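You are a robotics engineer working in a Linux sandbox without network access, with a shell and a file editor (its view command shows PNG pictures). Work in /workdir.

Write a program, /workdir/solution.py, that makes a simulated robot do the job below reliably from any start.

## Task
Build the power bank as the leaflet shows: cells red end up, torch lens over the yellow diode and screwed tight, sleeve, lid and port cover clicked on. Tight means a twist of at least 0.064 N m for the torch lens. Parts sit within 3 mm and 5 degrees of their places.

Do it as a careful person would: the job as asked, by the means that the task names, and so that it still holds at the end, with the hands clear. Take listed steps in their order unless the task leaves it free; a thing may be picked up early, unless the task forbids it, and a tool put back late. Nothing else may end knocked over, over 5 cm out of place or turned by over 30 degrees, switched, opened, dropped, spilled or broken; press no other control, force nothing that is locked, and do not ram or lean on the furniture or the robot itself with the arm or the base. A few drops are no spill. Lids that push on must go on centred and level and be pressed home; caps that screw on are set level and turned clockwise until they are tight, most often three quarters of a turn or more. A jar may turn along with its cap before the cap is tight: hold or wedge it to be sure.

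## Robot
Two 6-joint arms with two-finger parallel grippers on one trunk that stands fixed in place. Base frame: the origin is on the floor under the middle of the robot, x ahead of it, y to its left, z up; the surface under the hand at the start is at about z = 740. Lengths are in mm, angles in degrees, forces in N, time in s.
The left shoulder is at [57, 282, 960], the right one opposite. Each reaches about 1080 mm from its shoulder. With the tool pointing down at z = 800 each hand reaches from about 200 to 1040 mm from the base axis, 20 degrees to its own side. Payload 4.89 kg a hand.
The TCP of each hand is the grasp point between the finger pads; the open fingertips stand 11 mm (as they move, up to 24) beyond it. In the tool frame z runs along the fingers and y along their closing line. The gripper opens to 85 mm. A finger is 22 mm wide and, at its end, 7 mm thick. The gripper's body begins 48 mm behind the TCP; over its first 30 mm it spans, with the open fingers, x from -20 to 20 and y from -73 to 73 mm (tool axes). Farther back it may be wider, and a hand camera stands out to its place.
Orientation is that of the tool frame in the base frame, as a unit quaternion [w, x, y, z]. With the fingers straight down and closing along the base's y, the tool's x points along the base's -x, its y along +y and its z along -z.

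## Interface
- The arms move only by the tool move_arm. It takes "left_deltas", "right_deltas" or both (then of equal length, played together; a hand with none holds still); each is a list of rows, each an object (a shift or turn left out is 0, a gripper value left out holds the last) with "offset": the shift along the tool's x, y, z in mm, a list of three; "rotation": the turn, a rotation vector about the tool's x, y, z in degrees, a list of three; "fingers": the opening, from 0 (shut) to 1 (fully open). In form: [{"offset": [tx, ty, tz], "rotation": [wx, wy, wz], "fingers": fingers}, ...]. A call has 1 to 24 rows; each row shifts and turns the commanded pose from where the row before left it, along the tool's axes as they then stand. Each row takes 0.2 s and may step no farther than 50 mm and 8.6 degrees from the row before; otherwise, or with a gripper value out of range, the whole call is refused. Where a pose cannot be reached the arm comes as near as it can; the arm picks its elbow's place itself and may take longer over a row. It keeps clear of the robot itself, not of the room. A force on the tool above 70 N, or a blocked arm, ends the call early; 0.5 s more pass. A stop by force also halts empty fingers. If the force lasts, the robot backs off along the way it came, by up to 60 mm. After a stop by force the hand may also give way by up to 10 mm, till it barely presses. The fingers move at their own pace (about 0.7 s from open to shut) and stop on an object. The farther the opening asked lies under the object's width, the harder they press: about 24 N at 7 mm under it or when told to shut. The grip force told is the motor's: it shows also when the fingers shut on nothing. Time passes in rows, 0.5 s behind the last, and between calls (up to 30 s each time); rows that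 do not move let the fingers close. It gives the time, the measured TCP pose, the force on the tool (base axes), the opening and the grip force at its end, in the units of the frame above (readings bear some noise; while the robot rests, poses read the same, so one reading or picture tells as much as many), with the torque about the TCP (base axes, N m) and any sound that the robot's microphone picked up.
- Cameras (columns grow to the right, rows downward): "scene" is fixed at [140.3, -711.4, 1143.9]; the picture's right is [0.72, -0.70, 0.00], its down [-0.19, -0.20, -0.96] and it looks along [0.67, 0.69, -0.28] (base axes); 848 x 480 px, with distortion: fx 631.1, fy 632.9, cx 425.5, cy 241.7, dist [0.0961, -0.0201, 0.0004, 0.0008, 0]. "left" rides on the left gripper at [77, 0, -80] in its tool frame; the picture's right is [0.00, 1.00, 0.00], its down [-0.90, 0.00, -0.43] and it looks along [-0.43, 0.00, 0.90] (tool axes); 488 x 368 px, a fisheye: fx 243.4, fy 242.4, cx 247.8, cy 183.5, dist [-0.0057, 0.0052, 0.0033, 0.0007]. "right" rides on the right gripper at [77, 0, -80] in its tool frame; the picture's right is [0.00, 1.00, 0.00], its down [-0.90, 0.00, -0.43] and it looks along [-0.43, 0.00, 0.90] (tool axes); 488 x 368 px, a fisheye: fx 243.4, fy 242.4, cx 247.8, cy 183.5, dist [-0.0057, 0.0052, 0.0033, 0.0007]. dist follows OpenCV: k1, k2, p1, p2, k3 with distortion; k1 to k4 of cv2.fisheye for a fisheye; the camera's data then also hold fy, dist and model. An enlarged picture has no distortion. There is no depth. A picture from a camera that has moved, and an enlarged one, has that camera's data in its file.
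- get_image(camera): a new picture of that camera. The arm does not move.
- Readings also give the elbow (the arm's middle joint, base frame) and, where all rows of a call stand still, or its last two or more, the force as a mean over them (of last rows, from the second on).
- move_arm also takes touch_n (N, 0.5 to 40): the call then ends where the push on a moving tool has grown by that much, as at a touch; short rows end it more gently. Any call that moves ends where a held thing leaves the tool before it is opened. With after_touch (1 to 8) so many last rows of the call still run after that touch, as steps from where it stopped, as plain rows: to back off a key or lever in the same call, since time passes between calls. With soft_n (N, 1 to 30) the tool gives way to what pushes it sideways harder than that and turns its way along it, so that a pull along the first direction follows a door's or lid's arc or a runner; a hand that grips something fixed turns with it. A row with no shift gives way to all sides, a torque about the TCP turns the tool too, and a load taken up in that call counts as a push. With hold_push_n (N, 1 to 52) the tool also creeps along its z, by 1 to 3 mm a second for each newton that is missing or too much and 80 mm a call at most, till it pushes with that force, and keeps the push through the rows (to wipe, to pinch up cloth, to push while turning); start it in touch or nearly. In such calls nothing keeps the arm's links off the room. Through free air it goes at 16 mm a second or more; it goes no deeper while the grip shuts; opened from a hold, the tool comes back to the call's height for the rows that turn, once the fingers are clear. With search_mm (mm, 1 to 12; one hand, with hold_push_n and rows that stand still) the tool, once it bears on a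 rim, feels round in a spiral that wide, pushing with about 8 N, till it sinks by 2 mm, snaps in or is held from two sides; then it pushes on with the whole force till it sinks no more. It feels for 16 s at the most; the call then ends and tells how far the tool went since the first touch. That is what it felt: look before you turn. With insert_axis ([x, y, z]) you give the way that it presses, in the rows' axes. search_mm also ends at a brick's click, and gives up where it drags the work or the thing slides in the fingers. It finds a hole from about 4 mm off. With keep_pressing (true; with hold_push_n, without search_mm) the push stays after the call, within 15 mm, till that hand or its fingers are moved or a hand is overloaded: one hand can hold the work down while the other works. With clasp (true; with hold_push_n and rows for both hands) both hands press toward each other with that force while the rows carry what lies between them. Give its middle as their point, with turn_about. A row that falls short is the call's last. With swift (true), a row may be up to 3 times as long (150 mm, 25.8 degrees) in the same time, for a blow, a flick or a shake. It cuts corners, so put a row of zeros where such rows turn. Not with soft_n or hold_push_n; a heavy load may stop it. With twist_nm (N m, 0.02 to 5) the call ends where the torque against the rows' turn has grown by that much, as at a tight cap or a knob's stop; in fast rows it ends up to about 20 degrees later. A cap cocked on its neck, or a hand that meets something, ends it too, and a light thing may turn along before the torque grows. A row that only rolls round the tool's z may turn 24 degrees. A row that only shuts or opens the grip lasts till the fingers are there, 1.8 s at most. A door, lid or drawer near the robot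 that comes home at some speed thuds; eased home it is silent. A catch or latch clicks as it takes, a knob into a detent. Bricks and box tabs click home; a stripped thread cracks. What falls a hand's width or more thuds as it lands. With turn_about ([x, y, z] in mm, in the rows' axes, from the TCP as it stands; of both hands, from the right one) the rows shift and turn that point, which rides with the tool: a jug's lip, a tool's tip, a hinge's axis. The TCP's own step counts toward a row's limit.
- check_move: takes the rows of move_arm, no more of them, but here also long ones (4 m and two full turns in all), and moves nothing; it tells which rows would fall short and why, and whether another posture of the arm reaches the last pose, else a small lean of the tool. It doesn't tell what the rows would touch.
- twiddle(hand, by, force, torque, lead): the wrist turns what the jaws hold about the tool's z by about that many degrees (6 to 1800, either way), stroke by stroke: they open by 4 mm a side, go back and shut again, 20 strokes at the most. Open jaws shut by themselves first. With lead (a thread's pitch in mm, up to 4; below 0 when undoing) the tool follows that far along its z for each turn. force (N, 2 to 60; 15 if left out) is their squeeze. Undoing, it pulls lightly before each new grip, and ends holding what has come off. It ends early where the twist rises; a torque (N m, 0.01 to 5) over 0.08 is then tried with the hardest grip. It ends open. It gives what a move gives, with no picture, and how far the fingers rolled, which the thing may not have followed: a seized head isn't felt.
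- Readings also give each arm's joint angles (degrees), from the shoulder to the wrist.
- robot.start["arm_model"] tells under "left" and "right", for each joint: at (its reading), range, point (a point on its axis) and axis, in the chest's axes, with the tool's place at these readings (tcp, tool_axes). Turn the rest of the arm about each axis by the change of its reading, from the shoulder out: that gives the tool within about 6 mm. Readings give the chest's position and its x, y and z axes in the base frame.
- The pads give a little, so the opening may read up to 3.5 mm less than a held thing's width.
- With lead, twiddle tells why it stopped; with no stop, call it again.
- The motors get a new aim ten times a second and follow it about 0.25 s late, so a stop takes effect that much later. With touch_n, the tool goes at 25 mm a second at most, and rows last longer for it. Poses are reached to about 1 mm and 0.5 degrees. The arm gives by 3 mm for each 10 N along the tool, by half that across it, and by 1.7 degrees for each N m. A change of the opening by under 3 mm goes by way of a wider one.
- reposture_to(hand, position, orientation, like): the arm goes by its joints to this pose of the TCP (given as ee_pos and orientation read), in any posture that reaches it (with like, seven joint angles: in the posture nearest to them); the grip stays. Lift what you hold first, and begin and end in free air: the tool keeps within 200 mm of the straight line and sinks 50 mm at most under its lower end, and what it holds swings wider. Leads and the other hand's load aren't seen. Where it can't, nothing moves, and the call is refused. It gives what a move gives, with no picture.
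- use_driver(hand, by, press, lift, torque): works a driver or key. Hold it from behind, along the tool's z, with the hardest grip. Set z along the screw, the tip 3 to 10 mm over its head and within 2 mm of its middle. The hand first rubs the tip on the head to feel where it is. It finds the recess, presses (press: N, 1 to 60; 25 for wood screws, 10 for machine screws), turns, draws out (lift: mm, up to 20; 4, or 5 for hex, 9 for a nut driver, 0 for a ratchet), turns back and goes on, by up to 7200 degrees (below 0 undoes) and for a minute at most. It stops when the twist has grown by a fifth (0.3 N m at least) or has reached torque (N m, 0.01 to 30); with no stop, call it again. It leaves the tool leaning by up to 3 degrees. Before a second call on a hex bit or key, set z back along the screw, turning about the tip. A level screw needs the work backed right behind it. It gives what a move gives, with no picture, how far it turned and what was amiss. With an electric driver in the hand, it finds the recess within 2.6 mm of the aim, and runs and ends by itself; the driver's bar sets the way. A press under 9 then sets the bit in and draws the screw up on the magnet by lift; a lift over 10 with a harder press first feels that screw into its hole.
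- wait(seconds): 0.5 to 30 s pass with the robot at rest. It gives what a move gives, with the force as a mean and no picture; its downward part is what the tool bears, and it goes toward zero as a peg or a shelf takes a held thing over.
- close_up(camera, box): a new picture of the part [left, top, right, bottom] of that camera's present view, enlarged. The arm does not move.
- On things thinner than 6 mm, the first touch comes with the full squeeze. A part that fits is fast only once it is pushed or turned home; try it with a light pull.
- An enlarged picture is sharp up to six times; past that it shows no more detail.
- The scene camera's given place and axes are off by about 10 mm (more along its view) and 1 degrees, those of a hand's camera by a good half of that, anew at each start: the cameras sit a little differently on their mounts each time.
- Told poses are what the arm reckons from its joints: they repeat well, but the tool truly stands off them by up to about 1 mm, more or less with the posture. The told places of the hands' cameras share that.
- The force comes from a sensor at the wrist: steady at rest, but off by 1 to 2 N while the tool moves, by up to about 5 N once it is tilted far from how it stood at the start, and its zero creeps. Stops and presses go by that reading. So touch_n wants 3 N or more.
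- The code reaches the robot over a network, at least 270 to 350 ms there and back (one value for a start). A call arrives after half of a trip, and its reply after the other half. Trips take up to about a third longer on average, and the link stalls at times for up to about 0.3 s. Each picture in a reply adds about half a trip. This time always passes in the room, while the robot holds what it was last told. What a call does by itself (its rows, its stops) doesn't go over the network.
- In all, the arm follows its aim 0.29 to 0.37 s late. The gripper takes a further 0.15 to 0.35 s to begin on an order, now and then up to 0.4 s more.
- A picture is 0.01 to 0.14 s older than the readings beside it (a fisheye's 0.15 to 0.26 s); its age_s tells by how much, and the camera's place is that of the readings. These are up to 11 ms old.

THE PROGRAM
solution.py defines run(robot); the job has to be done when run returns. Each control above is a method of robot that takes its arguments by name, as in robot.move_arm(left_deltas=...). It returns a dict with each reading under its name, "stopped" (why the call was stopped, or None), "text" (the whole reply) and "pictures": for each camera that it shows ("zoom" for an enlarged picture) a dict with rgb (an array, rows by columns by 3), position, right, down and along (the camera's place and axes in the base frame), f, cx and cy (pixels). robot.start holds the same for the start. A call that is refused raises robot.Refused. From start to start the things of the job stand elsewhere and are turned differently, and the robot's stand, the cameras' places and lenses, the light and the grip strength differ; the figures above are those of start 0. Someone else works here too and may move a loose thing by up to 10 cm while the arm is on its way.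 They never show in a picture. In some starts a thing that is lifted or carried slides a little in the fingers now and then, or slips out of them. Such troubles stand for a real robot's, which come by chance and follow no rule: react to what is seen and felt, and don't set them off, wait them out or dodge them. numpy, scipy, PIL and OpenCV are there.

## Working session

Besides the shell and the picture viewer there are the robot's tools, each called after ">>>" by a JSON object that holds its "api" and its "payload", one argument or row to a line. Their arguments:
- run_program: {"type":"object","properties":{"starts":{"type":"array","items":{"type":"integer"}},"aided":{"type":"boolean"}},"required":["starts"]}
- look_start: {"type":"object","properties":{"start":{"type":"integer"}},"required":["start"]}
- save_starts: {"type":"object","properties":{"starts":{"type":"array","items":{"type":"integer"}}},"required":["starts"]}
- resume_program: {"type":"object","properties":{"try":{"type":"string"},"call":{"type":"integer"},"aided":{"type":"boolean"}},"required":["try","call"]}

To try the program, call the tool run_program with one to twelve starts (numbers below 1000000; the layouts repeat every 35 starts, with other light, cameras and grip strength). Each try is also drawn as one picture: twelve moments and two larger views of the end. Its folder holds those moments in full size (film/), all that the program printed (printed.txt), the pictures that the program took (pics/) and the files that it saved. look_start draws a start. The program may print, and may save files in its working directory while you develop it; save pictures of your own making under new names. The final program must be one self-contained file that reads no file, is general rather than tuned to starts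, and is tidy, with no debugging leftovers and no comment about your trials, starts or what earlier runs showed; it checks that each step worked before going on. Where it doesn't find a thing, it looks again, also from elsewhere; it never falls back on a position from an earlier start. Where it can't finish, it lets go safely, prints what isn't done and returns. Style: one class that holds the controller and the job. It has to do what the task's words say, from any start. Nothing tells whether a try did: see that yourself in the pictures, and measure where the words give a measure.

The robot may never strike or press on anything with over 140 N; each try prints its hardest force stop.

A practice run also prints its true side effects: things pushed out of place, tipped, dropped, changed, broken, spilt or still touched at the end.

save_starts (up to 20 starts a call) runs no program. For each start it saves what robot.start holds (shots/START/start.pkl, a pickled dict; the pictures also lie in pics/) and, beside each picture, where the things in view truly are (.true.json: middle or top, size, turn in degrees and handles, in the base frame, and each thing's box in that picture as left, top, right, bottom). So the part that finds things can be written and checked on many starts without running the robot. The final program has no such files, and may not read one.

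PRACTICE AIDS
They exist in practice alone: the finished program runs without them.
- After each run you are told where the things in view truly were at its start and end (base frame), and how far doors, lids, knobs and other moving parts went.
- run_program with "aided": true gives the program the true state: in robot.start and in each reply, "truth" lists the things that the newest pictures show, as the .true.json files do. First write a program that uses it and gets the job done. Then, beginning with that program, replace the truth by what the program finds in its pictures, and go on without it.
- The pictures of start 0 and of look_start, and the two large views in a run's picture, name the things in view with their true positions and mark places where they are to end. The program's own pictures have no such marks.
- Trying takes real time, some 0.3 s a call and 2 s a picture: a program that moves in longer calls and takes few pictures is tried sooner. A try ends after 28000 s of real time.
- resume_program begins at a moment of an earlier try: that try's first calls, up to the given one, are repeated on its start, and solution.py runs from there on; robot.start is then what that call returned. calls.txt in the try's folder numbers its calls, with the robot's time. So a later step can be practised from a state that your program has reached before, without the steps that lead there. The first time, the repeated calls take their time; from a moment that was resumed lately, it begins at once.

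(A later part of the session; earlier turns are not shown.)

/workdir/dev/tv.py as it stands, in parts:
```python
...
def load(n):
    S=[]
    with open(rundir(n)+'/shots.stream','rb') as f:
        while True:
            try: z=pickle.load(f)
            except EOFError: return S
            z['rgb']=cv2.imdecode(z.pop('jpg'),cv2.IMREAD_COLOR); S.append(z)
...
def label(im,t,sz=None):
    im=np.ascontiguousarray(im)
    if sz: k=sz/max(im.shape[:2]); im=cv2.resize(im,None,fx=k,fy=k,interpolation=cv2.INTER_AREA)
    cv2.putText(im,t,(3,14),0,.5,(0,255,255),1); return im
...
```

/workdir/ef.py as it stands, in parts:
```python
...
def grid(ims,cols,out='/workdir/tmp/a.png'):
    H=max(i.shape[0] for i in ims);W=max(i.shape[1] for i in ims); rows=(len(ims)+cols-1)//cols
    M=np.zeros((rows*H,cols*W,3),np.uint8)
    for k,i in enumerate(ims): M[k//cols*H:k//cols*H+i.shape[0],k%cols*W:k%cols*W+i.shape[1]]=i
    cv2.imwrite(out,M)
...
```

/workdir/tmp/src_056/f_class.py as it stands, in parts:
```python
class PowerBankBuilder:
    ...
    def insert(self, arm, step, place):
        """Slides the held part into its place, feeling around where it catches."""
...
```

```bash
cd /workdir; python - <<'E'
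import sys; sys.path.insert(0,'dev')
from tv import *
ims=[]
for run,idx in (('57/63',[174,175,178,186,189]),('57/65',[140,141,144,147,148]),('57/69',[150,158,159,176,181])):
    S=load(run); ims+=[label(S[i]['rgb'][...,::-1],f"{run} {i} {S[i]['who'][-22:]}",380) for i in idx]
grid(ims,5)
E
sed -n '/STEP 17/,$p' runs/057_start65/log.txt | grep -v "visit>" | cut -c1-250 | head -24 | tail -14;  sed -n '/STEP 12/,$p' runs/057_start69/log.txt | grep -v "visit>" | cut -c1-250 | head -30
```

```text
480 t1507/1949 r fit>pick>lower n17 at [925.1, -249.6, 775.7] F [0.2, 0.4, 0.5] Tz 0.0 w 41.2  
    lowered True off [ 0.09 -0.01  0.77] [ 0.46  0.06 -0.35] slack 43
481 t1508/1950 r fit>pick>grip n1 at [925.1, -249.7, 775.7] F [0.6, 0.1, 0.9] Tz 0.0 w 24.8  
    DROPPED torch lens row 20
483 t1516/1956 r fit>travel n21 at [863.6, -34.0, 889.2] F [0.1, -0.1, 0.2] Tz -0.01 w 0.0 test drop 
    TROUBLE the torch lens left the fingers
    SEARCH torch lens 3 [  30. -147.    0.]
    candidates ['[1049. -178.  754.] tilt 17 sc 1.00', '[1064. -178.  740.] tilt 22 sc 1.00']
    INSPECT torch lens pics 142 from [1048.72 -177.78  754.2 ] -> True [1008.18 -175.4   745.27] yaw -4.2 tilt 62.4 sc 0.72 vis 1.00 (50, 120) [1008.18 -175.4   745.27] yaw -0.7 tilt 62.4  9s
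    SEARCH END missing 0
    attempt at call 495
    plan aside0 torch lens [1008.18 -175.4   745.27] yaw -0.7 tilt 62.4 0.2s None
    plan aside45 torch lens [1008.18 -175.4   745.27] yaw -0.7 tilt 62.4 0.5s right cost 32.6 grasp [-20.73   0.     8.83] tilt 82 open 41.0 rolls -7 16
496 t1582/2034 r rearrange>pick>travel n22 at [1006.6, -175.0, 855.0] F [-0.5, -0.1, 0.3] Tz 0.01 w 41.2  
    ===== STEP 12 shallow holder at call 414 real 1647
    attempt at call 414
    plan fit shallow holder [ 646.71 -203.35  740.7 ] yaw 84.9 tilt 0.0 0.2s right cost 20.7 grasp [ 0.   0.  24.7] tilt 0 open 62 rolls 77 73
415 t1347/1649 r fit>sight_stack>travel n14 at [864.9, -43.6, 894.4] F [-0.4, -1.3, -0.5] Tz 0.01 w 85.3  
416 pic#156 right fit>sight_stack>look
    measure cell pack [864.97 -44.19 754.19] yaw -90.6 tilt 0.2 d [-0.35  0.02  0.19] [ 0.05  0.22 -0.19] sc 1.00 
417 t1351/1653 r fit>pick>travel n12 at [646.6, -203.6, 848.5] F [-0.7, -0.5, -0.3] Tz 0.02 w 61.9  
418 pic#157 right pick>glance>look
    detect shallow holder ['[ 646.99 -203.01  740.53] yaw 84.9 tilt 0.0 sc 1.00'] | mid [ 647.  -203.   746.3] true [647.0, -203.0, 750.0] -95.0 0
419 t1357/1657 r fit>pick>lower n21 at [646.9, -202.7, 764.6] F [-0.3, -0.8, 0.4] Tz 0.02 w 61.9  
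    lowered True off [-0.09  0.31 -0.63] [0.25 0.24 0.3 ] slack 303
420 t1360/1659 r fit>pick>grip n1 at [647.3, -203.1, 764.6] F [-0.3, -0.6, -0.2] Tz 0.03 w 45.7  
    DROPPED shallow holder row 5
422 t1364/1663 r fit>travel n24 at [704.5, -160.9, 792.2] F [-0.6, -1.0, -0.3] Tz 0.02 w 0.0 test drop 
    TROUBLE the shallow holder left the fingers
    SEARCH shallow holder 3 [-189. -138.    0.]
    candidates ['[ 678. -182.  747.] tilt 1 sc 1.00', '[ 677. -160.  747.] tilt 1 sc 0.74']
    INSPECT shallow holder pics 159 from [ 678.23 -181.68  747.31] -> True [ 678.99 -181.22  740.47] yaw 93.5 tilt 0.3 sc 1.00 vis 1.00 (0, 50) [ 679.01 -181.23  740.  ] yaw 93.5 tilt 0.0 | mid [ 679.  -181.2  745.8] true [679.0, -182.0, 750.0] -87.0
    SEARCH END missing 0
    attempt at call 434
    plan fit shallow holder [ 679.01 -181.23  740.  ] yaw 93.5 tilt 0.0 0.8s None
    plan aside0 shallow holder [ 679.01 -181.23  740.  ] yaw 93.5 tilt 0.0 1.7s None
    plan aside45 shallow holder [ 679.01 -181.23  740.  ] yaw 93.5 tilt 0.0 1.9s None
    plan aside90 shallow holder [ 679.01 -181.23  740.  ] yaw 93.5 tilt 0.0 0.6s None
    plan aside90 shallow holder [ 679.01 -181.23  740.  ] yaw 93.5 tilt 0.0 0.1s None
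435 t1456/1801 r rearrange>push>travel n21 at [675.7, -251.8, 855.4] F [-0.1, -0.6, -0.2] Tz 0.02 w 0.0  
436 t1461/1804 r rearrange>push>lower n21 at [675.7, -251.7, 769.0] F [-0.5, -1.1, -0.2] Tz -0.01 w 0.0  
    lowered True off [-0.06 -0.14  0.6 ] [-0.12 -0.2  -0.07] slack 255
437 t1463/1805 r rearrange>push>lower n7 at [675.7, -252.1, 765.5] F [-0.2, -1.1, 0.1] Tz 0.01 w 0.0 TOUCH 
    lowered True off [-0.06 -0.54  2.1 ] [-0.12 -0.31 -0.07] slack 255
```

View /workdir/tmp/a.png

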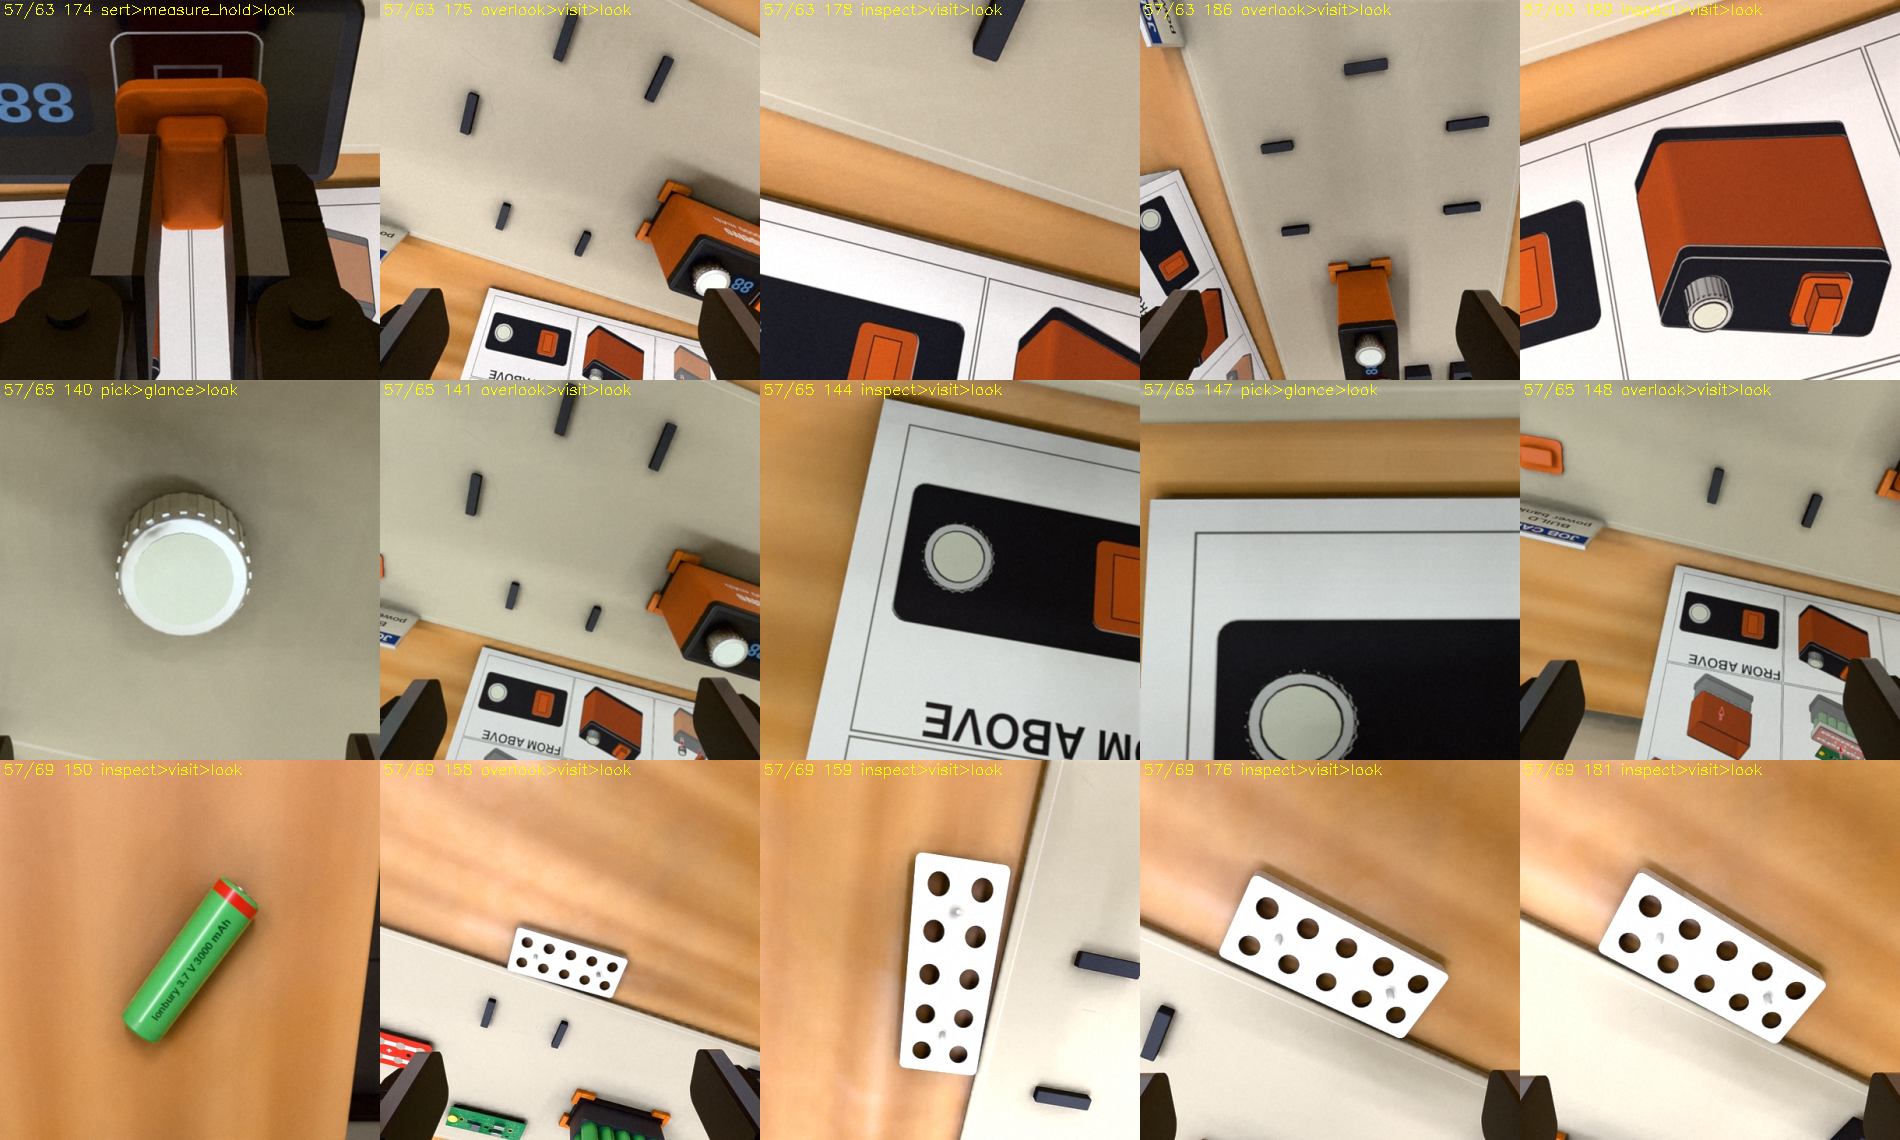

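```bash
cd /workdir; sed -n '/STEP 14/,$p' runs/057_start71/log.txt | grep -v "visit>" | grep -E "TROUBLE|INSPECT|plan.*cost|measure|detect|glance|grip|lowered|DROP" | cut -c1-230 | head -60; echo;  sed -n '/STEP 12/,$p' runs/057_start73/log.txt | grep -v "visit>" | cut -c1-230 | awk '/DROPPED/{c++} c>=2' | head -100 | grep -v "plan aside.*None"
```

```text
    plan fit circuit board [ 925.2  -200.51  755.75] yaw -90.1 tilt 0.0 0.1s right cost 21.8 grasp [ 0.   0.  20.7] tilt 0 open 52 rolls 84 74
    measure plus plate [864.27 -46.76 821.14] yaw -90.3 tilt 0.1 d [ 0.43 -0.12  0.14] [ 0.02 -0.08 -0.01] sc 1.00 | mid [864.3 -46.8 822.1] true [864.0, -46.0, 822.0] -90.0 0
300 pic#97 right pick>glance>look
    detect circuit board ['[ 925.17 -200.57  755.82] yaw -90.1 tilt 0.0 sc 0.95'] | mid [ 925.2 -200.6  756.6] true [925.0, -200.0, 760.0] -90.0 0
    lowered True off [0.23 0.17 0.18] [-0.08 -0.08  0.09] slack 32
302 t932/1207 r fit>pick>grip n1 at [925.4, -200.3, 776.9] F [-0.1, 0.3, 1.0] Tz 0.02 w 35.9  
    DROPPED circuit board row 10
    TROUBLE the circuit board left the fingers
    INSPECT circuit board pics 99 from [929.38 -98.24 753.61] -> True [928.69 -98.41 754.25] yaw -124.9 tilt 3.6 sc 0.74 vis 0.97 (0, 50) [928.69 -98.41 754.25] yaw -124.9 tilt 3.6 | mid [928.7 -98.4 755.1] true [928.0, -98.0, 752
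    lowered True off [-0.06 -0.04 -0.57] [-0.04  0.25  0.06] slack 50
    lowered True off [ 0.14  0.06 -0.27] [-0.04  0.25  0.17] slack 51
    INSPECT circuit board pics 104 from [943.02 -77.92 755.05] -> True [939.89 -76.98 754.06] yaw 56.8 tilt 1.3 sc 0.73 vis 0.97 (0, 50) [939.89 -76.98 754.06] yaw 56.8 tilt 1.3 | mid [939.9 -77.  754.9] true [940.0, -76.0, 752.0]
    lowered True off [-0.17 -0.44  0.18] [-0.16  0.26 -0.1 ] slack 48
    lowered True off [ 0.03 -0.24  0.58] [-0.16  0.26 -0.1 ] slack 48
    INSPECT circuit board pics 109 from [953.6  -56.05 754.86] -> True [952.74 -56.68 753.54] yaw -122.3 tilt 1.6 sc 0.74 vis 1.00 (0, 50) [952.74 -56.68 753.54] yaw -122.3 tilt 1.6 | mid [952.7 -56.7 754.3] true [952.0, -56.0, 75
    lowered True off [ 0.32 -0.08  0.66] [ 0.14 -0.13  0.22] slack 49
    lowered True off [ 0.32 -0.28  1.16] [ 0.14 -0.13  0.22] slack 49
    INSPECT circuit board pics 114 from [966.09 -35.56 754.34] -> True [963.54 -35.81 753.49] yaw -119.1 tilt 1.7 sc 0.73 vis 1.00 (0, 50) [963.54 -35.81 753.49] yaw -119.1 tilt 1.7 | mid [963.5 -35.8 754.3] true [963.0, -35.0, 75
    plan aside0 circuit board [963.54 -35.81 753.49] yaw -119.1 tilt 1.7 1.0s right cost 66.3 grasp [-29.71   0.    23.  ] tilt 32 open 52 rolls 45 89
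366 pic#119 right pick>glance>look
    glance True moved [-0.06  0.47 -0.04] [0.06 0.13 0.04] sc 0.74 | mid [963.5 -35.4 754.3] true [963.0, -35.0, 751.0] -119.0 179
    lowered True off [ 0.08 -0.03  0.49] [0.18 0.22 0.27] slack 15
368 t1171/1473 r rearrange>pick>grip n1 at [978.0, -9.9, 778.4] F [0.2, 0.0, 3.1] Tz 0.02 w 35.9  
    lowered True off [ 0.46 -0.06  0.4 ] [0.07 0.04 0.11] slack 397
    lowered True off [ 0.16 -0.26 14.9 ] [0.07 0.04 0.11] slack 395
    plan fit circuit board [ 630.22 -175.51  740.  ] yaw -150.0 tilt 0.0 0.9s right cost 41.0 grasp [ 6.39 -0.   27.73] tilt 16 open 52 rolls 21 78
    measure plus plate [864.27 -46.76 821.12] yaw -90.3 tilt 0.1 d [-0.    0.01  0.12] [ 0.02 -0.08 -0.  ] sc 1.00 | mid [864.3 -46.8 822.1] true [864.0, -46.0, 822.0] -90.0 0
375 pic#120 right pick>glance>look
    detect circuit board [] | mid [ 630.2 -175.5  740.8] true [630.0, -176.0, 743.0] -150.0 179
    glance False moved [0. 0. 0.] [0. 0. 0.] sc 0.73 | mid [ 630.2 -175.5  740.8] true [630.0, -176.0, 743.0] -150.0 179
    INSPECT circuit board pics 121 from [ 630.22 -175.51  740.8 ] -> True [ 630.17 -176.07  745.68] yaw -149.9 tilt 1.3 sc 0.73 vis 1.00 (0, 50) [ 630.17 -176.07  745.68] yaw -149.9 tilt 1.3 | mid [ 630.2 -176.1  746.5] true [630.
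    lowered True off [-0.03 -0.45  0.03] [-0.09 -0.08 -0.25] slack 387
    lowered True off [-0.53  0.35 -0.57] [ 0.1  -0.03  0.23] slack 387
389 t1238/1536 r fit>pick>grip n1 at [623.7, -179.5, 767.8] F [0.8, 0.5, 0.8] Tz -0.01 w 35.9  
392 pic#126 right insert>measure_hold>look
    measure circuit board None  | mid [864.  -46.9 843.6] true [864.0, -46.0, 843.0] -90.0 180
    TROUBLE the circuit board was not seen in the fingers
    lowered True off [ 0.17 -0.29 -0.03] [ 0.17  0.11 -0.32] slack 318
    lowered True off [-0.43  0.61 11.17] [ 0.17  0.11 -0.32] slack 319
    plan fit circuit board [630.16 -45.51 740.  ] yaw -150.0 tilt 0.0 0.6s right cost 43.7 grasp [ 6.39 -0.   27.73] tilt 16 open 52 rolls 9 78
    measure plus plate [864.4  -46.62 821.25] yaw -90.3 tilt 0.1 d [-0.14  0.12  0.25] [ 0.01 -0.1   0.  ] sc 1.00 | mid [864.4 -46.6 822.3] true [864.0, -46.0, 822.0] -90.0 0
401 pic#128 right pick>glance>look
    detect circuit board [] | mid [630.2 -45.5 740.8] true [630.0, -44.0, 743.0] -150.0 179
    glance False moved [0. 0. 0.] [0. 0. 0.] sc 0.74 | mid [630.2 -45.5 740.8] true [630.0, -44.0, 743.0] -150.0 179
    INSPECT circuit board pics 129 from [630.16 -45.51 740.8 ] -> True [630.04 -44.93 745.61] yaw -149.6 tilt 1.4 sc 0.72 vis 1.00 (0, 50) [630.04 -44.93 745.61] yaw -149.6 tilt 1.4 | mid [630.  -44.9 746.4] true [630.0, -44.0, 74
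    lowered True off [-1.03  0.11  1.1 ] [-0.06 -0.12 -0.  ] slack 323
    lowered True off [ 0.07 -0.79  1.2 ] [-0.06 -0.12 -0.  ] slack 323
415 t1320/1601 r fit>pick>grip n1 at [623.9, -48.9, 769.5] F [0.0, 0.6, 1.4] Tz -0.03 w 35.9  
418 pic#134 right insert>measure_hold>look
    measure circuit board [863.66 -45.8  843.12] yaw -90.2 tilt 0.6 d [-1.13  0.09  0.23] [-0.08  0.41  0.25] sc 0.69 | mid [863.7 -45.8 843.9] true [863.0, -46.0, 841.0] -90.0 180
    lowered False off [ 0.09 -0.24  8.95] [-0.07  0.24  0.01] slack 61
    lowered False off [-0.31 -0.34  9.15] [-0.07  0.24  0.01] slack 60
    lowered False off [-0.21 -0.74 10.05] [-0.07  0.24  0.01] slack 62
    lowered False off [-0.11 -0.24  8.95] [-0.07  0.24  0.01] slack 61
    lowered False off [-0.21 -0.04  8.85] [-0.07  0.24  0.01] slack 61
    lowered False off [ 0.09 -0.34  8.95] [-0.07  0.24  0.01] slack 59
    lowered False off [ 0.09 -0.64 10.05] [-0.07  0.24  0.01] slack 62
    lowered False off [ 0.09 -0.04  8.95] [-0.07  0.24  0.01] slack 63
    lowered False off [-0.61 -0.14  9.95] [-0.07  0.24  0.01] slack 60
    TROUBLE the circuit board did not go in

    DROPPED shallow holder row 5
291 t880/1153 l fit>travel n18 at [781.0, -40.7, 839.7] F [0.3, 1.3, -1.1] Tz 0.01 w 0.0 test drop 
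    TROUBLE the shallow holder left the fingers
    SEARCH shallow holder 3 [-102.  -56.    0.]
    candidates ['[767. -50. 755.] tilt 1 sc 1.00', '[768. -71. 754.] tilt 0 sc 0.72']
    INSPECT shallow holder pics 93 from [766.55 -49.67 754.81] -> True [766.99 -49.51 748.58] yaw 92.6 tilt 0.6 sc 0.95 vis 1.00 (0, 50) [767.05 -49.51 748.  ] yaw 92.6 tilt 0.0 | mid [767.1 -49.5 753.8] true [768.0, -50.0, 758.0]
    SEARCH END missing 0
    attempt at call 304
    plan fit shallow holder [767.05 -49.51 748.  ] yaw 92.6 tilt 0.0 0.4s left cost 23.5 grasp [ 0.   0.  24.7] tilt 0 open 62 rolls -63 -72
    measure cell pack [864.28   5.26 754.08] yaw -90.4 tilt 0.2 d [0.   0.01 0.08] [-0.16  0.17 -0.  ] sc 1.00 
305 t974/1334 r pick>travel>travel n20 at [460.0, -399.5, 1019.7] F [0.3, 0.2, 0.4] Tz 0.0 w 84.7  
306 t980/1338 l fit>pick>travel n20 at [767.4, -49.2, 854.3] F [0.8, 1.5, -0.5] Tz 0.02 w 62.2  
307 pic#98 left pick>glance>look
    glance True moved [1.   0.41 0.  ] [ 0.    0.   -0.03] sc 1.0 | mid [768.1 -49.1 753.8] true [768.0, -50.0, 758.0] 93.0 0
308 t985/1341 l fit>pick>lower n21 at [768.0, -48.2, 772.2] F [0.6, 1.2, -0.1] Tz 0.04 w 62.2  
    lowered True off [-0.06  0.9  -0.5 ] [-0.16 -0.    0.3 ] slack 76
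309 t988/1344 l fit>pick>grip n1 at [768.0, -48.1, 772.3] F [0.0, 0.5, -0.2] Tz 0.03 w 45.5  
310 t992/1349 l fit>travel n15 at [864.4, 5.5, 857.9] F [0.3, 0.6, -1.0] Tz 0.0 w 45.5  
311 pic#99 left insert>measure_hold>look
    measure shallow holder [864.34   4.38 833.4 ] yaw -90.0 tilt 0.6 d [1.09 0.05 0.2 ] [-0.05 -0.47  0.13] sc 0.97 | mid [864.4   4.4 839.2] true [864.0, 4.0, 844.0] 90.0 0
312 t994/1352 l fit>insert>zero_force n5 at [864.3, 6.6, 846.4] F [0.5, 1.4, 0.2] Tz 0.02 w 45.5  
313 t997/1356 l fit>insert>lower n9 at [864.7, 5.9, 834.0] F [-0.1, 1.3, 0.7] Tz 0.03 w 45.5 TOUCH 
    lowered True off [ 0.49 -0.25  2.99] [-0.03 -0.22  0.11] slack 14
314 t999/1358 l fit>fasten>let_go n4 at [864.4, 7.1, 864.1] F [1.1, 1.1, -0.8] Tz 0.03 w 58.1  
315 t1002/1359 l fit>confirm>travel n6 at [862.1, 7.4, 898.8] F [0.7, 1.3, -1.2] Tz 0.02 w 84.7  
316 pic#100 left fit>confirm>look
    measure shallow holder [864.59   4.52 809.05] yaw -90.5 tilt 0.7 d [ 0.74  0.32 -0.45] [ 0.28 -0.64 -0.1 ] sc 0.98 | mid [864.6   4.6 814.8] true [864.0, 4.0, 819.0] 90.0 0
    ===== STEP 13 plus plate at call 316 real 1360
    attempt at call 316
    plan fit plus plate [ 840.68 -289.33  757.18] yaw 90.1 tilt 0.0 0.1s right cost 25.4 grasp [ 0.    0.   19.68] tilt 0 open 58.8 rolls 90 70
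317 t1007/1363 l sight_stack>travel>travel n19 at [459.8, 399.8, 1019.2] F [0.7, 0.6, -0.8] Tz 0.01 w 84.7  
318 t1012/1365 r fit>sight_stack>travel n19 at [856.4, 3.2, 901.1] F [-0.1, 0.8, 0.9] Tz 0.01 w 84.7  
319 pic#101 right fit>sight_stack>look
    measure shallow holder [864.02   4.82 809.6 ] yaw -90.5 tilt 0.3 d [ 0.44 -0.25  0.1 ] [-0.04  0.29 -0.08] sc 1.00 | mid [864.    4.8 815.4] true [864.0, 4.0, 819.0] 90.0 0
320 t1016/1368 r fit>pick>travel n13 at [840.7, -288.5, 850.1] F [-0.1, 0.2, 0.5] Tz 0.01 w 58.8  
321 pic#102 right pick>glance>look
    detect plus plate ['[ 841.14 -289.73  756.38] yaw 90.0 tilt 0.0 sc 1.00'] | mid [ 841.1 -289.7  757.4] true [842.0, -290.0, 757.0] -90.0 0
322 t1021/1371 r fit>pick>lower n16 at [840.9, -290.1, 776.9] F [-0.1, 0.5, 0.6] Tz 0.0 w 58.8  
    lowered True off [-0.24 -0.37  0.84] [ 0.    0.16 -0.09] slack 134
323 t1023/1374 r fit>pick>grip n1 at [843.3, -290.1, 778.1] F [6.9, -0.1, 2.2] Tz -0.29 w 2.2  
324 t1026/1377 r fit>pick>let_go n4 at [840.8, -289.5, 806.4] F [0.1, -0.4, -0.3] Tz -0.02 w 59.2  
    TROUBLE the plus plate was not caught
    SEARCH plus plate 3 [ -23. -295.    0.]
    candidates ['[ 933. -230.  790.] tilt 51 sc 1.00', '[ 957. -175.  765.] tilt 49 sc 1.00']
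    INSPECT plus plate pics 104 from [ 933.   -230.14  789.6 ] -> False [ 943.37 -208.57  772.82] yaw -91.1 tilt 48.2 sc 0.09 vis 0.97 (0, 50) False | mid [ 933.  -230.1  789.6] true [844.0, -290.0, 769.0] -91.0 90 3s
    INSPECT plus plate pics 109 from [ 956.6  -174.65  764.88] -> False [ 970.95 -158.86  770.32] yaw -91.2 tilt 94.0 sc 0.00 vis 1.00 (0, 50) False | mid [ 956.6 -174.7  764.9] true [844.0, -290.0, 769.0] -91.0 90 6s
    candidates ['[ 950. -185.  784.] tilt 61 sc 1.00', '[ 774. -385.  847.] tilt 64 sc 0.58']
    INSPECT plus plate pics 115 from [ 950.07 -184.82  784.03] -> False [ 949.77 -171.05  758.25] yaw 88.9 tilt 2.3 sc 0.16 vis 1.00 (0, 50) False | mid [ 950.1 -184.8  784. ] true [844.0, -290.0, 769.0] -91.0 90 8s
    INSPECT plus plate pics 120 from [ 774.48 -385.24  846.68] -> False [ 807.57 -380.31  748.97] yaw -1.3 tilt 13.5 sc 0.36 vis 0.47 (0, 50) False | mid [ 774.5 -385.2  846.7] true [844.0, -290.0, 769.0] -91.0 90 9s
    candidates ['[ 814. -357.  856.] tilt 59 sc 0.78', '[ 921. -351.  767.] tilt 60 sc 0.76']
    INSPECT plus plate pics 126 from [ 814.18 -357.08  855.66] -> False [ 796.15 -371.42  763.78] yaw 178.8 tilt 59.1 sc 0.23 vis 0.98 (0, 50) False | mid [ 814.2 -357.1  855.7] true [844.0, -290.0, 769.0] -91.0 90 9s
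    INSPECT plus plate pics 131 from [ 921.15 -350.63  767.1 ] -> False [ 943.36 -383.52  747.51] yaw 178.6 tilt 6.1 sc 0.20 vis 0.64 (0, 50) False | mid [ 921.1 -350.6  767.1] true [844.0, -290.0, 769.0] -91.0 90 5s
    SEARCH END missing 1
    SEARCH plus plate 15 [-90 200   0]
    candidates ['[930. 124. 788.] tilt 46 sc 1.00', '[932. 179. 788.] tilt 45 sc 1.00']
    INSPECT plus plate pics 137 from [930.31 124.32 788.2 ] -> False [927.76 127.81 787.91] yaw 78.7 tilt 61.7 sc 0.06 vis 1.00 (0, 50) False | mid [930.3 124.3 788.2] true [844.0, -290.0, 769.0] -91.0 90 4s
    INSPECT plus plate pics 142 from [932.08 178.8  787.87] -> False [931.74 179.83 777.74] yaw 80.4 tilt 62.6 sc 0.04 vis 0.96 (0, 50) False | mid [932.1 178.8 787.9] true [844.0, -290.0, 769.0] -91.0 90 4s
    candidates ['[972. 317. 770.] tilt 64 sc 0.94', '[925. 285. 837.] tilt 18 sc 0.37']
    INSPECT plus plate pics 148 from [971.78 316.53 770.19] -> False [965.77 289.2  744.63] yaw 88.6 tilt 2.1 sc 0.09 vis 0.79 (0, 50) False | mid [971.8 316.5 770.2] true [844.0, -290.0, 769.0] -91.0 90 6s
    candidates ['[457. 139. 751.] tilt 5 sc 0.18', '[456. 136. 749.] tilt 22 sc 0.17']
    candidates ['[833. 379. 801.] tilt 56 sc 0.43', '[830. 380. 844.] tilt 63 sc 0.40']
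    candidates ['[965. 302. 781.] tilt 62 sc 0.76', '[900. 382. 836.] tilt 58 sc 0.39']
    INSPECT plus plate pics 156 from [965.36 302.41 780.89] -> False [954.96 287.37 814.96] yaw -91.5 tilt 18.5 sc 0.19 vis 0.99 (0, 50) False | mid [965.4 302.4 780.9] true [844.0, -290.0, 769.0] -91.0 90 7s
    candidates ['[738. 469. 804.] tilt 8 sc 0.34', '[709. 365. 822.] tilt 22 sc 0.32']
    candidates ['[855. -56. 840.] tilt 46 sc 0.71', '[934.  12. 797.] tilt 24 sc 0.37']
    INSPECT plus plate pics 163 from [855.36 -55.78 840.15] -> False [852.04 -54.13 838.  ] yaw 97.2 tilt 43.7 sc 0.04 vis 1.00 (0, 50) False | mid [855.4 -55.8 840.1] true [844.0, -290.0, 769.0] -91.0 90 4s
    candidates ['[968. -97. 757.] tilt 61 sc 1.00', '[953. -85. 785.] tilt 61 sc 1.00']
    INSPECT plus plate pics 169 from [968.09 -97.01 757.14] -> False [ 998.23 -116.52  765.67] yaw 87.6 tilt 71.7 sc 0.00 vis 1.00 (0, 50) False | mid [968.1 -97.  757.1] true [844.0, -290.0, 769.0] -91.0 90 9s
    INSPECT plus plate pics 174 from [952.91 -84.84 785.07] -> False [ 977.73 -108.61  748.53] yaw -91.5 tilt 9.6 sc 0.10 vis 1.00 (0, 50) False | mid [952.9 -84.8 785.1] true [844.0, -290.0, 769.0] -91.0 90 8s
    candidates ['[456. -15. 790.] tilt 55 sc 0.17', '[456. -15. 790.] tilt 55 sc 0.17']
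    candidates ['[ 921. -220.  790.] tilt 50 sc 1.00', '[ 840. -284.  794.] tilt 52 sc 0.72']
    INSPECT plus plate pics 181 from [ 921.14 -220.05  789.51] -> False [ 951.06 -196.54  752.71] yaw 91.8 tilt 7.5 sc 0.11 vis 0.96 (0, 50) False | mid [ 921.1 -220.1  789.5] true [844.0, -290.0, 769.0] -91.0 90 4s
    INSPECT plus plate pics 186 from [ 840.28 -284.35  793.87] -> True [ 854.56 -286.63  768.87] yaw 89.2 tilt 56.5 sc 0.88 vis 1.00 (0, 50) [ 854.56 -286.63  768.87] yaw 89.2 tilt 56.5 | mid [ 855.4 -286.6  769.4] true [844.0, -2
    SEARCH END missing 0
    attempt at call 514
    plan fit plus plate [ 854.56 -286.63  768.87] yaw 89.2 tilt 56.5 0.1s None
    plan aside90 plus plate [ 854.56 -286.63  768.87] yaw 89.2 tilt 56.5 0.3s right cost 34.6 grasp [15.51 18.56  1.  ] tilt 90 open 18.000000000000004 rolls 72 50
515 t1607/1962 r rearrange>pick>travel n16 at [844.7, -271.4, 880.0] F [1.2, 1.6, 0.0] Tz -0.22 w 18.1  
516 pic#191 right pick>glance>look
    glance False moved [0. 0. 0.] [0. 0. 0.] sc 0.18 | mid [ 855.4 -286.6  769.4] true [844.0, -290.0, 769.0] -91.0 90
    INSPECT plus plate pics 192 from [ 855.4  -286.65  769.42] -> False [ 846.18 -290.92  775.61] yaw 84.9 tilt 63.8 sc 0.16 vis 0.99 (0, 50) False | mid [ 855.4 -286.6  769.4] true [844.0, -290.0, 769.0] -91.0 90 8s
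    TROUBLE the plus plate was not where it had been seen
    SEARCH plus plate 3 [ -10. -292.    0.]
    candidates ['[ 936. -190.  790.] tilt 51 sc 1.00', '[ 826. -322.  825.] tilt 65 sc 0.76']
    INSPECT plus plate pics 198 from [ 935.92 -190.06  789.9 ] -> False [ 949.89 -164.18  756.94] yaw 88.9 tilt 4.3 sc 0.18 vis 1.00 (0, 50) False | mid [ 935.9 -190.1  789.9] true [844.0, -290.0, 769.0] -91.0 90 5s
    INSPECT plus plate pics 203 from [ 826.01 -321.78  825.34] -> False [ 837.58 -301.15  797.51] yaw 103.6 tilt 64.9 sc 0.07 vis 1.00 (0, 50) False | mid [ 826.  -321.8  825.3] true [844.0, -290.0, 769.0] -91.0 90 6s
    candidates ['[ 950. -189.  788.] tilt 62 sc 1.00', '[ 976. -136.  768.] tilt 24 sc 0.35']
    candidates ['[ 826. -367.  860.] tilt 56 sc 0.93', '[ 933. -337.  838.] tilt 53 sc 0.37']
    INSPECT plus plate pics 210 from [ 826.14 -367.43  859.66] -> False [ 811.52 -378.81  754.36] yaw 178.7 tilt 28.1 sc 0.29 vis 0.57 (0, 50) False | mid [ 826.1 -367.4  859.7] true [844.0, -290.0, 769.0] -91.0 90 7s
    SEARCH END missing 1
    SEARCH plus plate 15 [-90 200   0]
    candidates ['[932. 179. 790.] tilt 42 sc 1.00', '[932. 164. 788.] tilt 45 sc 1.00']
    INSPECT plus plate pics 216 from [932.18 178.83 789.89] -> False [948.09 156.   778.38] yaw -91.3 tilt 54.6 sc 0.18 vis 1.00 (0, 50) False | mid [932.2 178.8 789.9] true [844.0, -290.0, 769.0] -91.0 90 3s
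    candidates ['[979. 289. 754.] tilt 65 sc 1.00', '[912. 285. 833.] tilt 8 sc 0.32']
    INSPECT plus plate pics 222 from [978.64 289.11 753.93] -> False [955.77 318.58 778.9 ] yaw -89.2 tilt 16.5 sc 0.10 vis 0.76 (0, 50) False | mid [978.6 289.1 753.9] true [844.0, -290.0, 769.0] -91.0 90 5s
    candidates ['[718. 216. 777.] tilt 40 sc 0.28', '[455. 136. 747.] tilt 25 sc 0.17']
    candidates ['[842. 382. 830.] tilt 61 sc 0.45', '[841. 381. 853.] tilt 64 sc 0.43']
    candidates ['[973. 273. 763.] tilt 63 sc 1.00', '[962. 305. 788.] tilt 62 sc 1.00']
```

```bash
cd /workdir; ls; wc -l src/*; cat dev/mode.py; cat dev/build.sh; cat dev/ed.py
```

```text
dev
ef.py
lib0.py
m1.py
m2.py
m3.py
m4.py
m5.py
m6.py
mont.py
pics
runs
shots
solution.py
src
start0
tmp
truthlist.py
  143 src/a_geometry.py
  178 src/b_parts.py
  201 src/c_vision.py
   81 src/d_robot.py
  162 src/e_job.py
  820 src/f_class.py
 1585 total
import re as _re
N=int(_re.search(r'start(\d+)',os.getcwd()).group(1))
P={'other':[],'cell':[.5,.1]} if N%2==0 else {'other':[.6,.1],'cell':[]}
def sab(part):
    key=b.steps_done; n=done.get(key,0); p=P.get(part.kind.name,P['other'])
    hit=spy.rng.random()<(p[n] if n<len(p) else 0); done[key]=n+1 if hit else n if spy.rng.random()<.4 else 9
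    return hit
done={}; spy.sabotage=sab
if N%2==0:
    co=b.carry_out
    def carry_out(step):
        if b.steps_done==12: raise RuntimeError('TEST END')
        co(step)
    b.carry_out=carry_out
core.SEARCH[:]=core.SEARCH[:15]; core.FAR_SEARCH[:]=[]
b.build()
cd /workdir; cat src/a_geometry.py src/b_parts.py src/c_vision.py src/d_robot.py src/e_job.py src/f_class.py > dev/core.py; python -m py_compile dev/core.py
def sub(f,*pairs):
    f='/workdir/src/'+f; s=open(f).read()
    for a,b in zip(pairs[::2],pairs[1::2]):
        assert a in s,(f,a)
        s=s.replace(a,b)
    open(f,'w').write(s)
def redef(f,name,text):
    import re
    f='/workdir/src/'+f; s=open(f).read()
    m=re.search(r'^( *)def '+name+r'\(',s,re.M); ind=m.group(1)
    e=re.compile(r'^\n*'+r' {0,%d}[^ \n)\]]'%len(ind),re.M).search(s,s.index('\n',m.start())+1)
    end=e.start() if e else len(s)
    open(f,'w').write(s[:m.start()]+text.strip('\n')+'\n'+s[end:] if text.strip() else s[:m.start()]+s[end:].lstrip('\n'))
```

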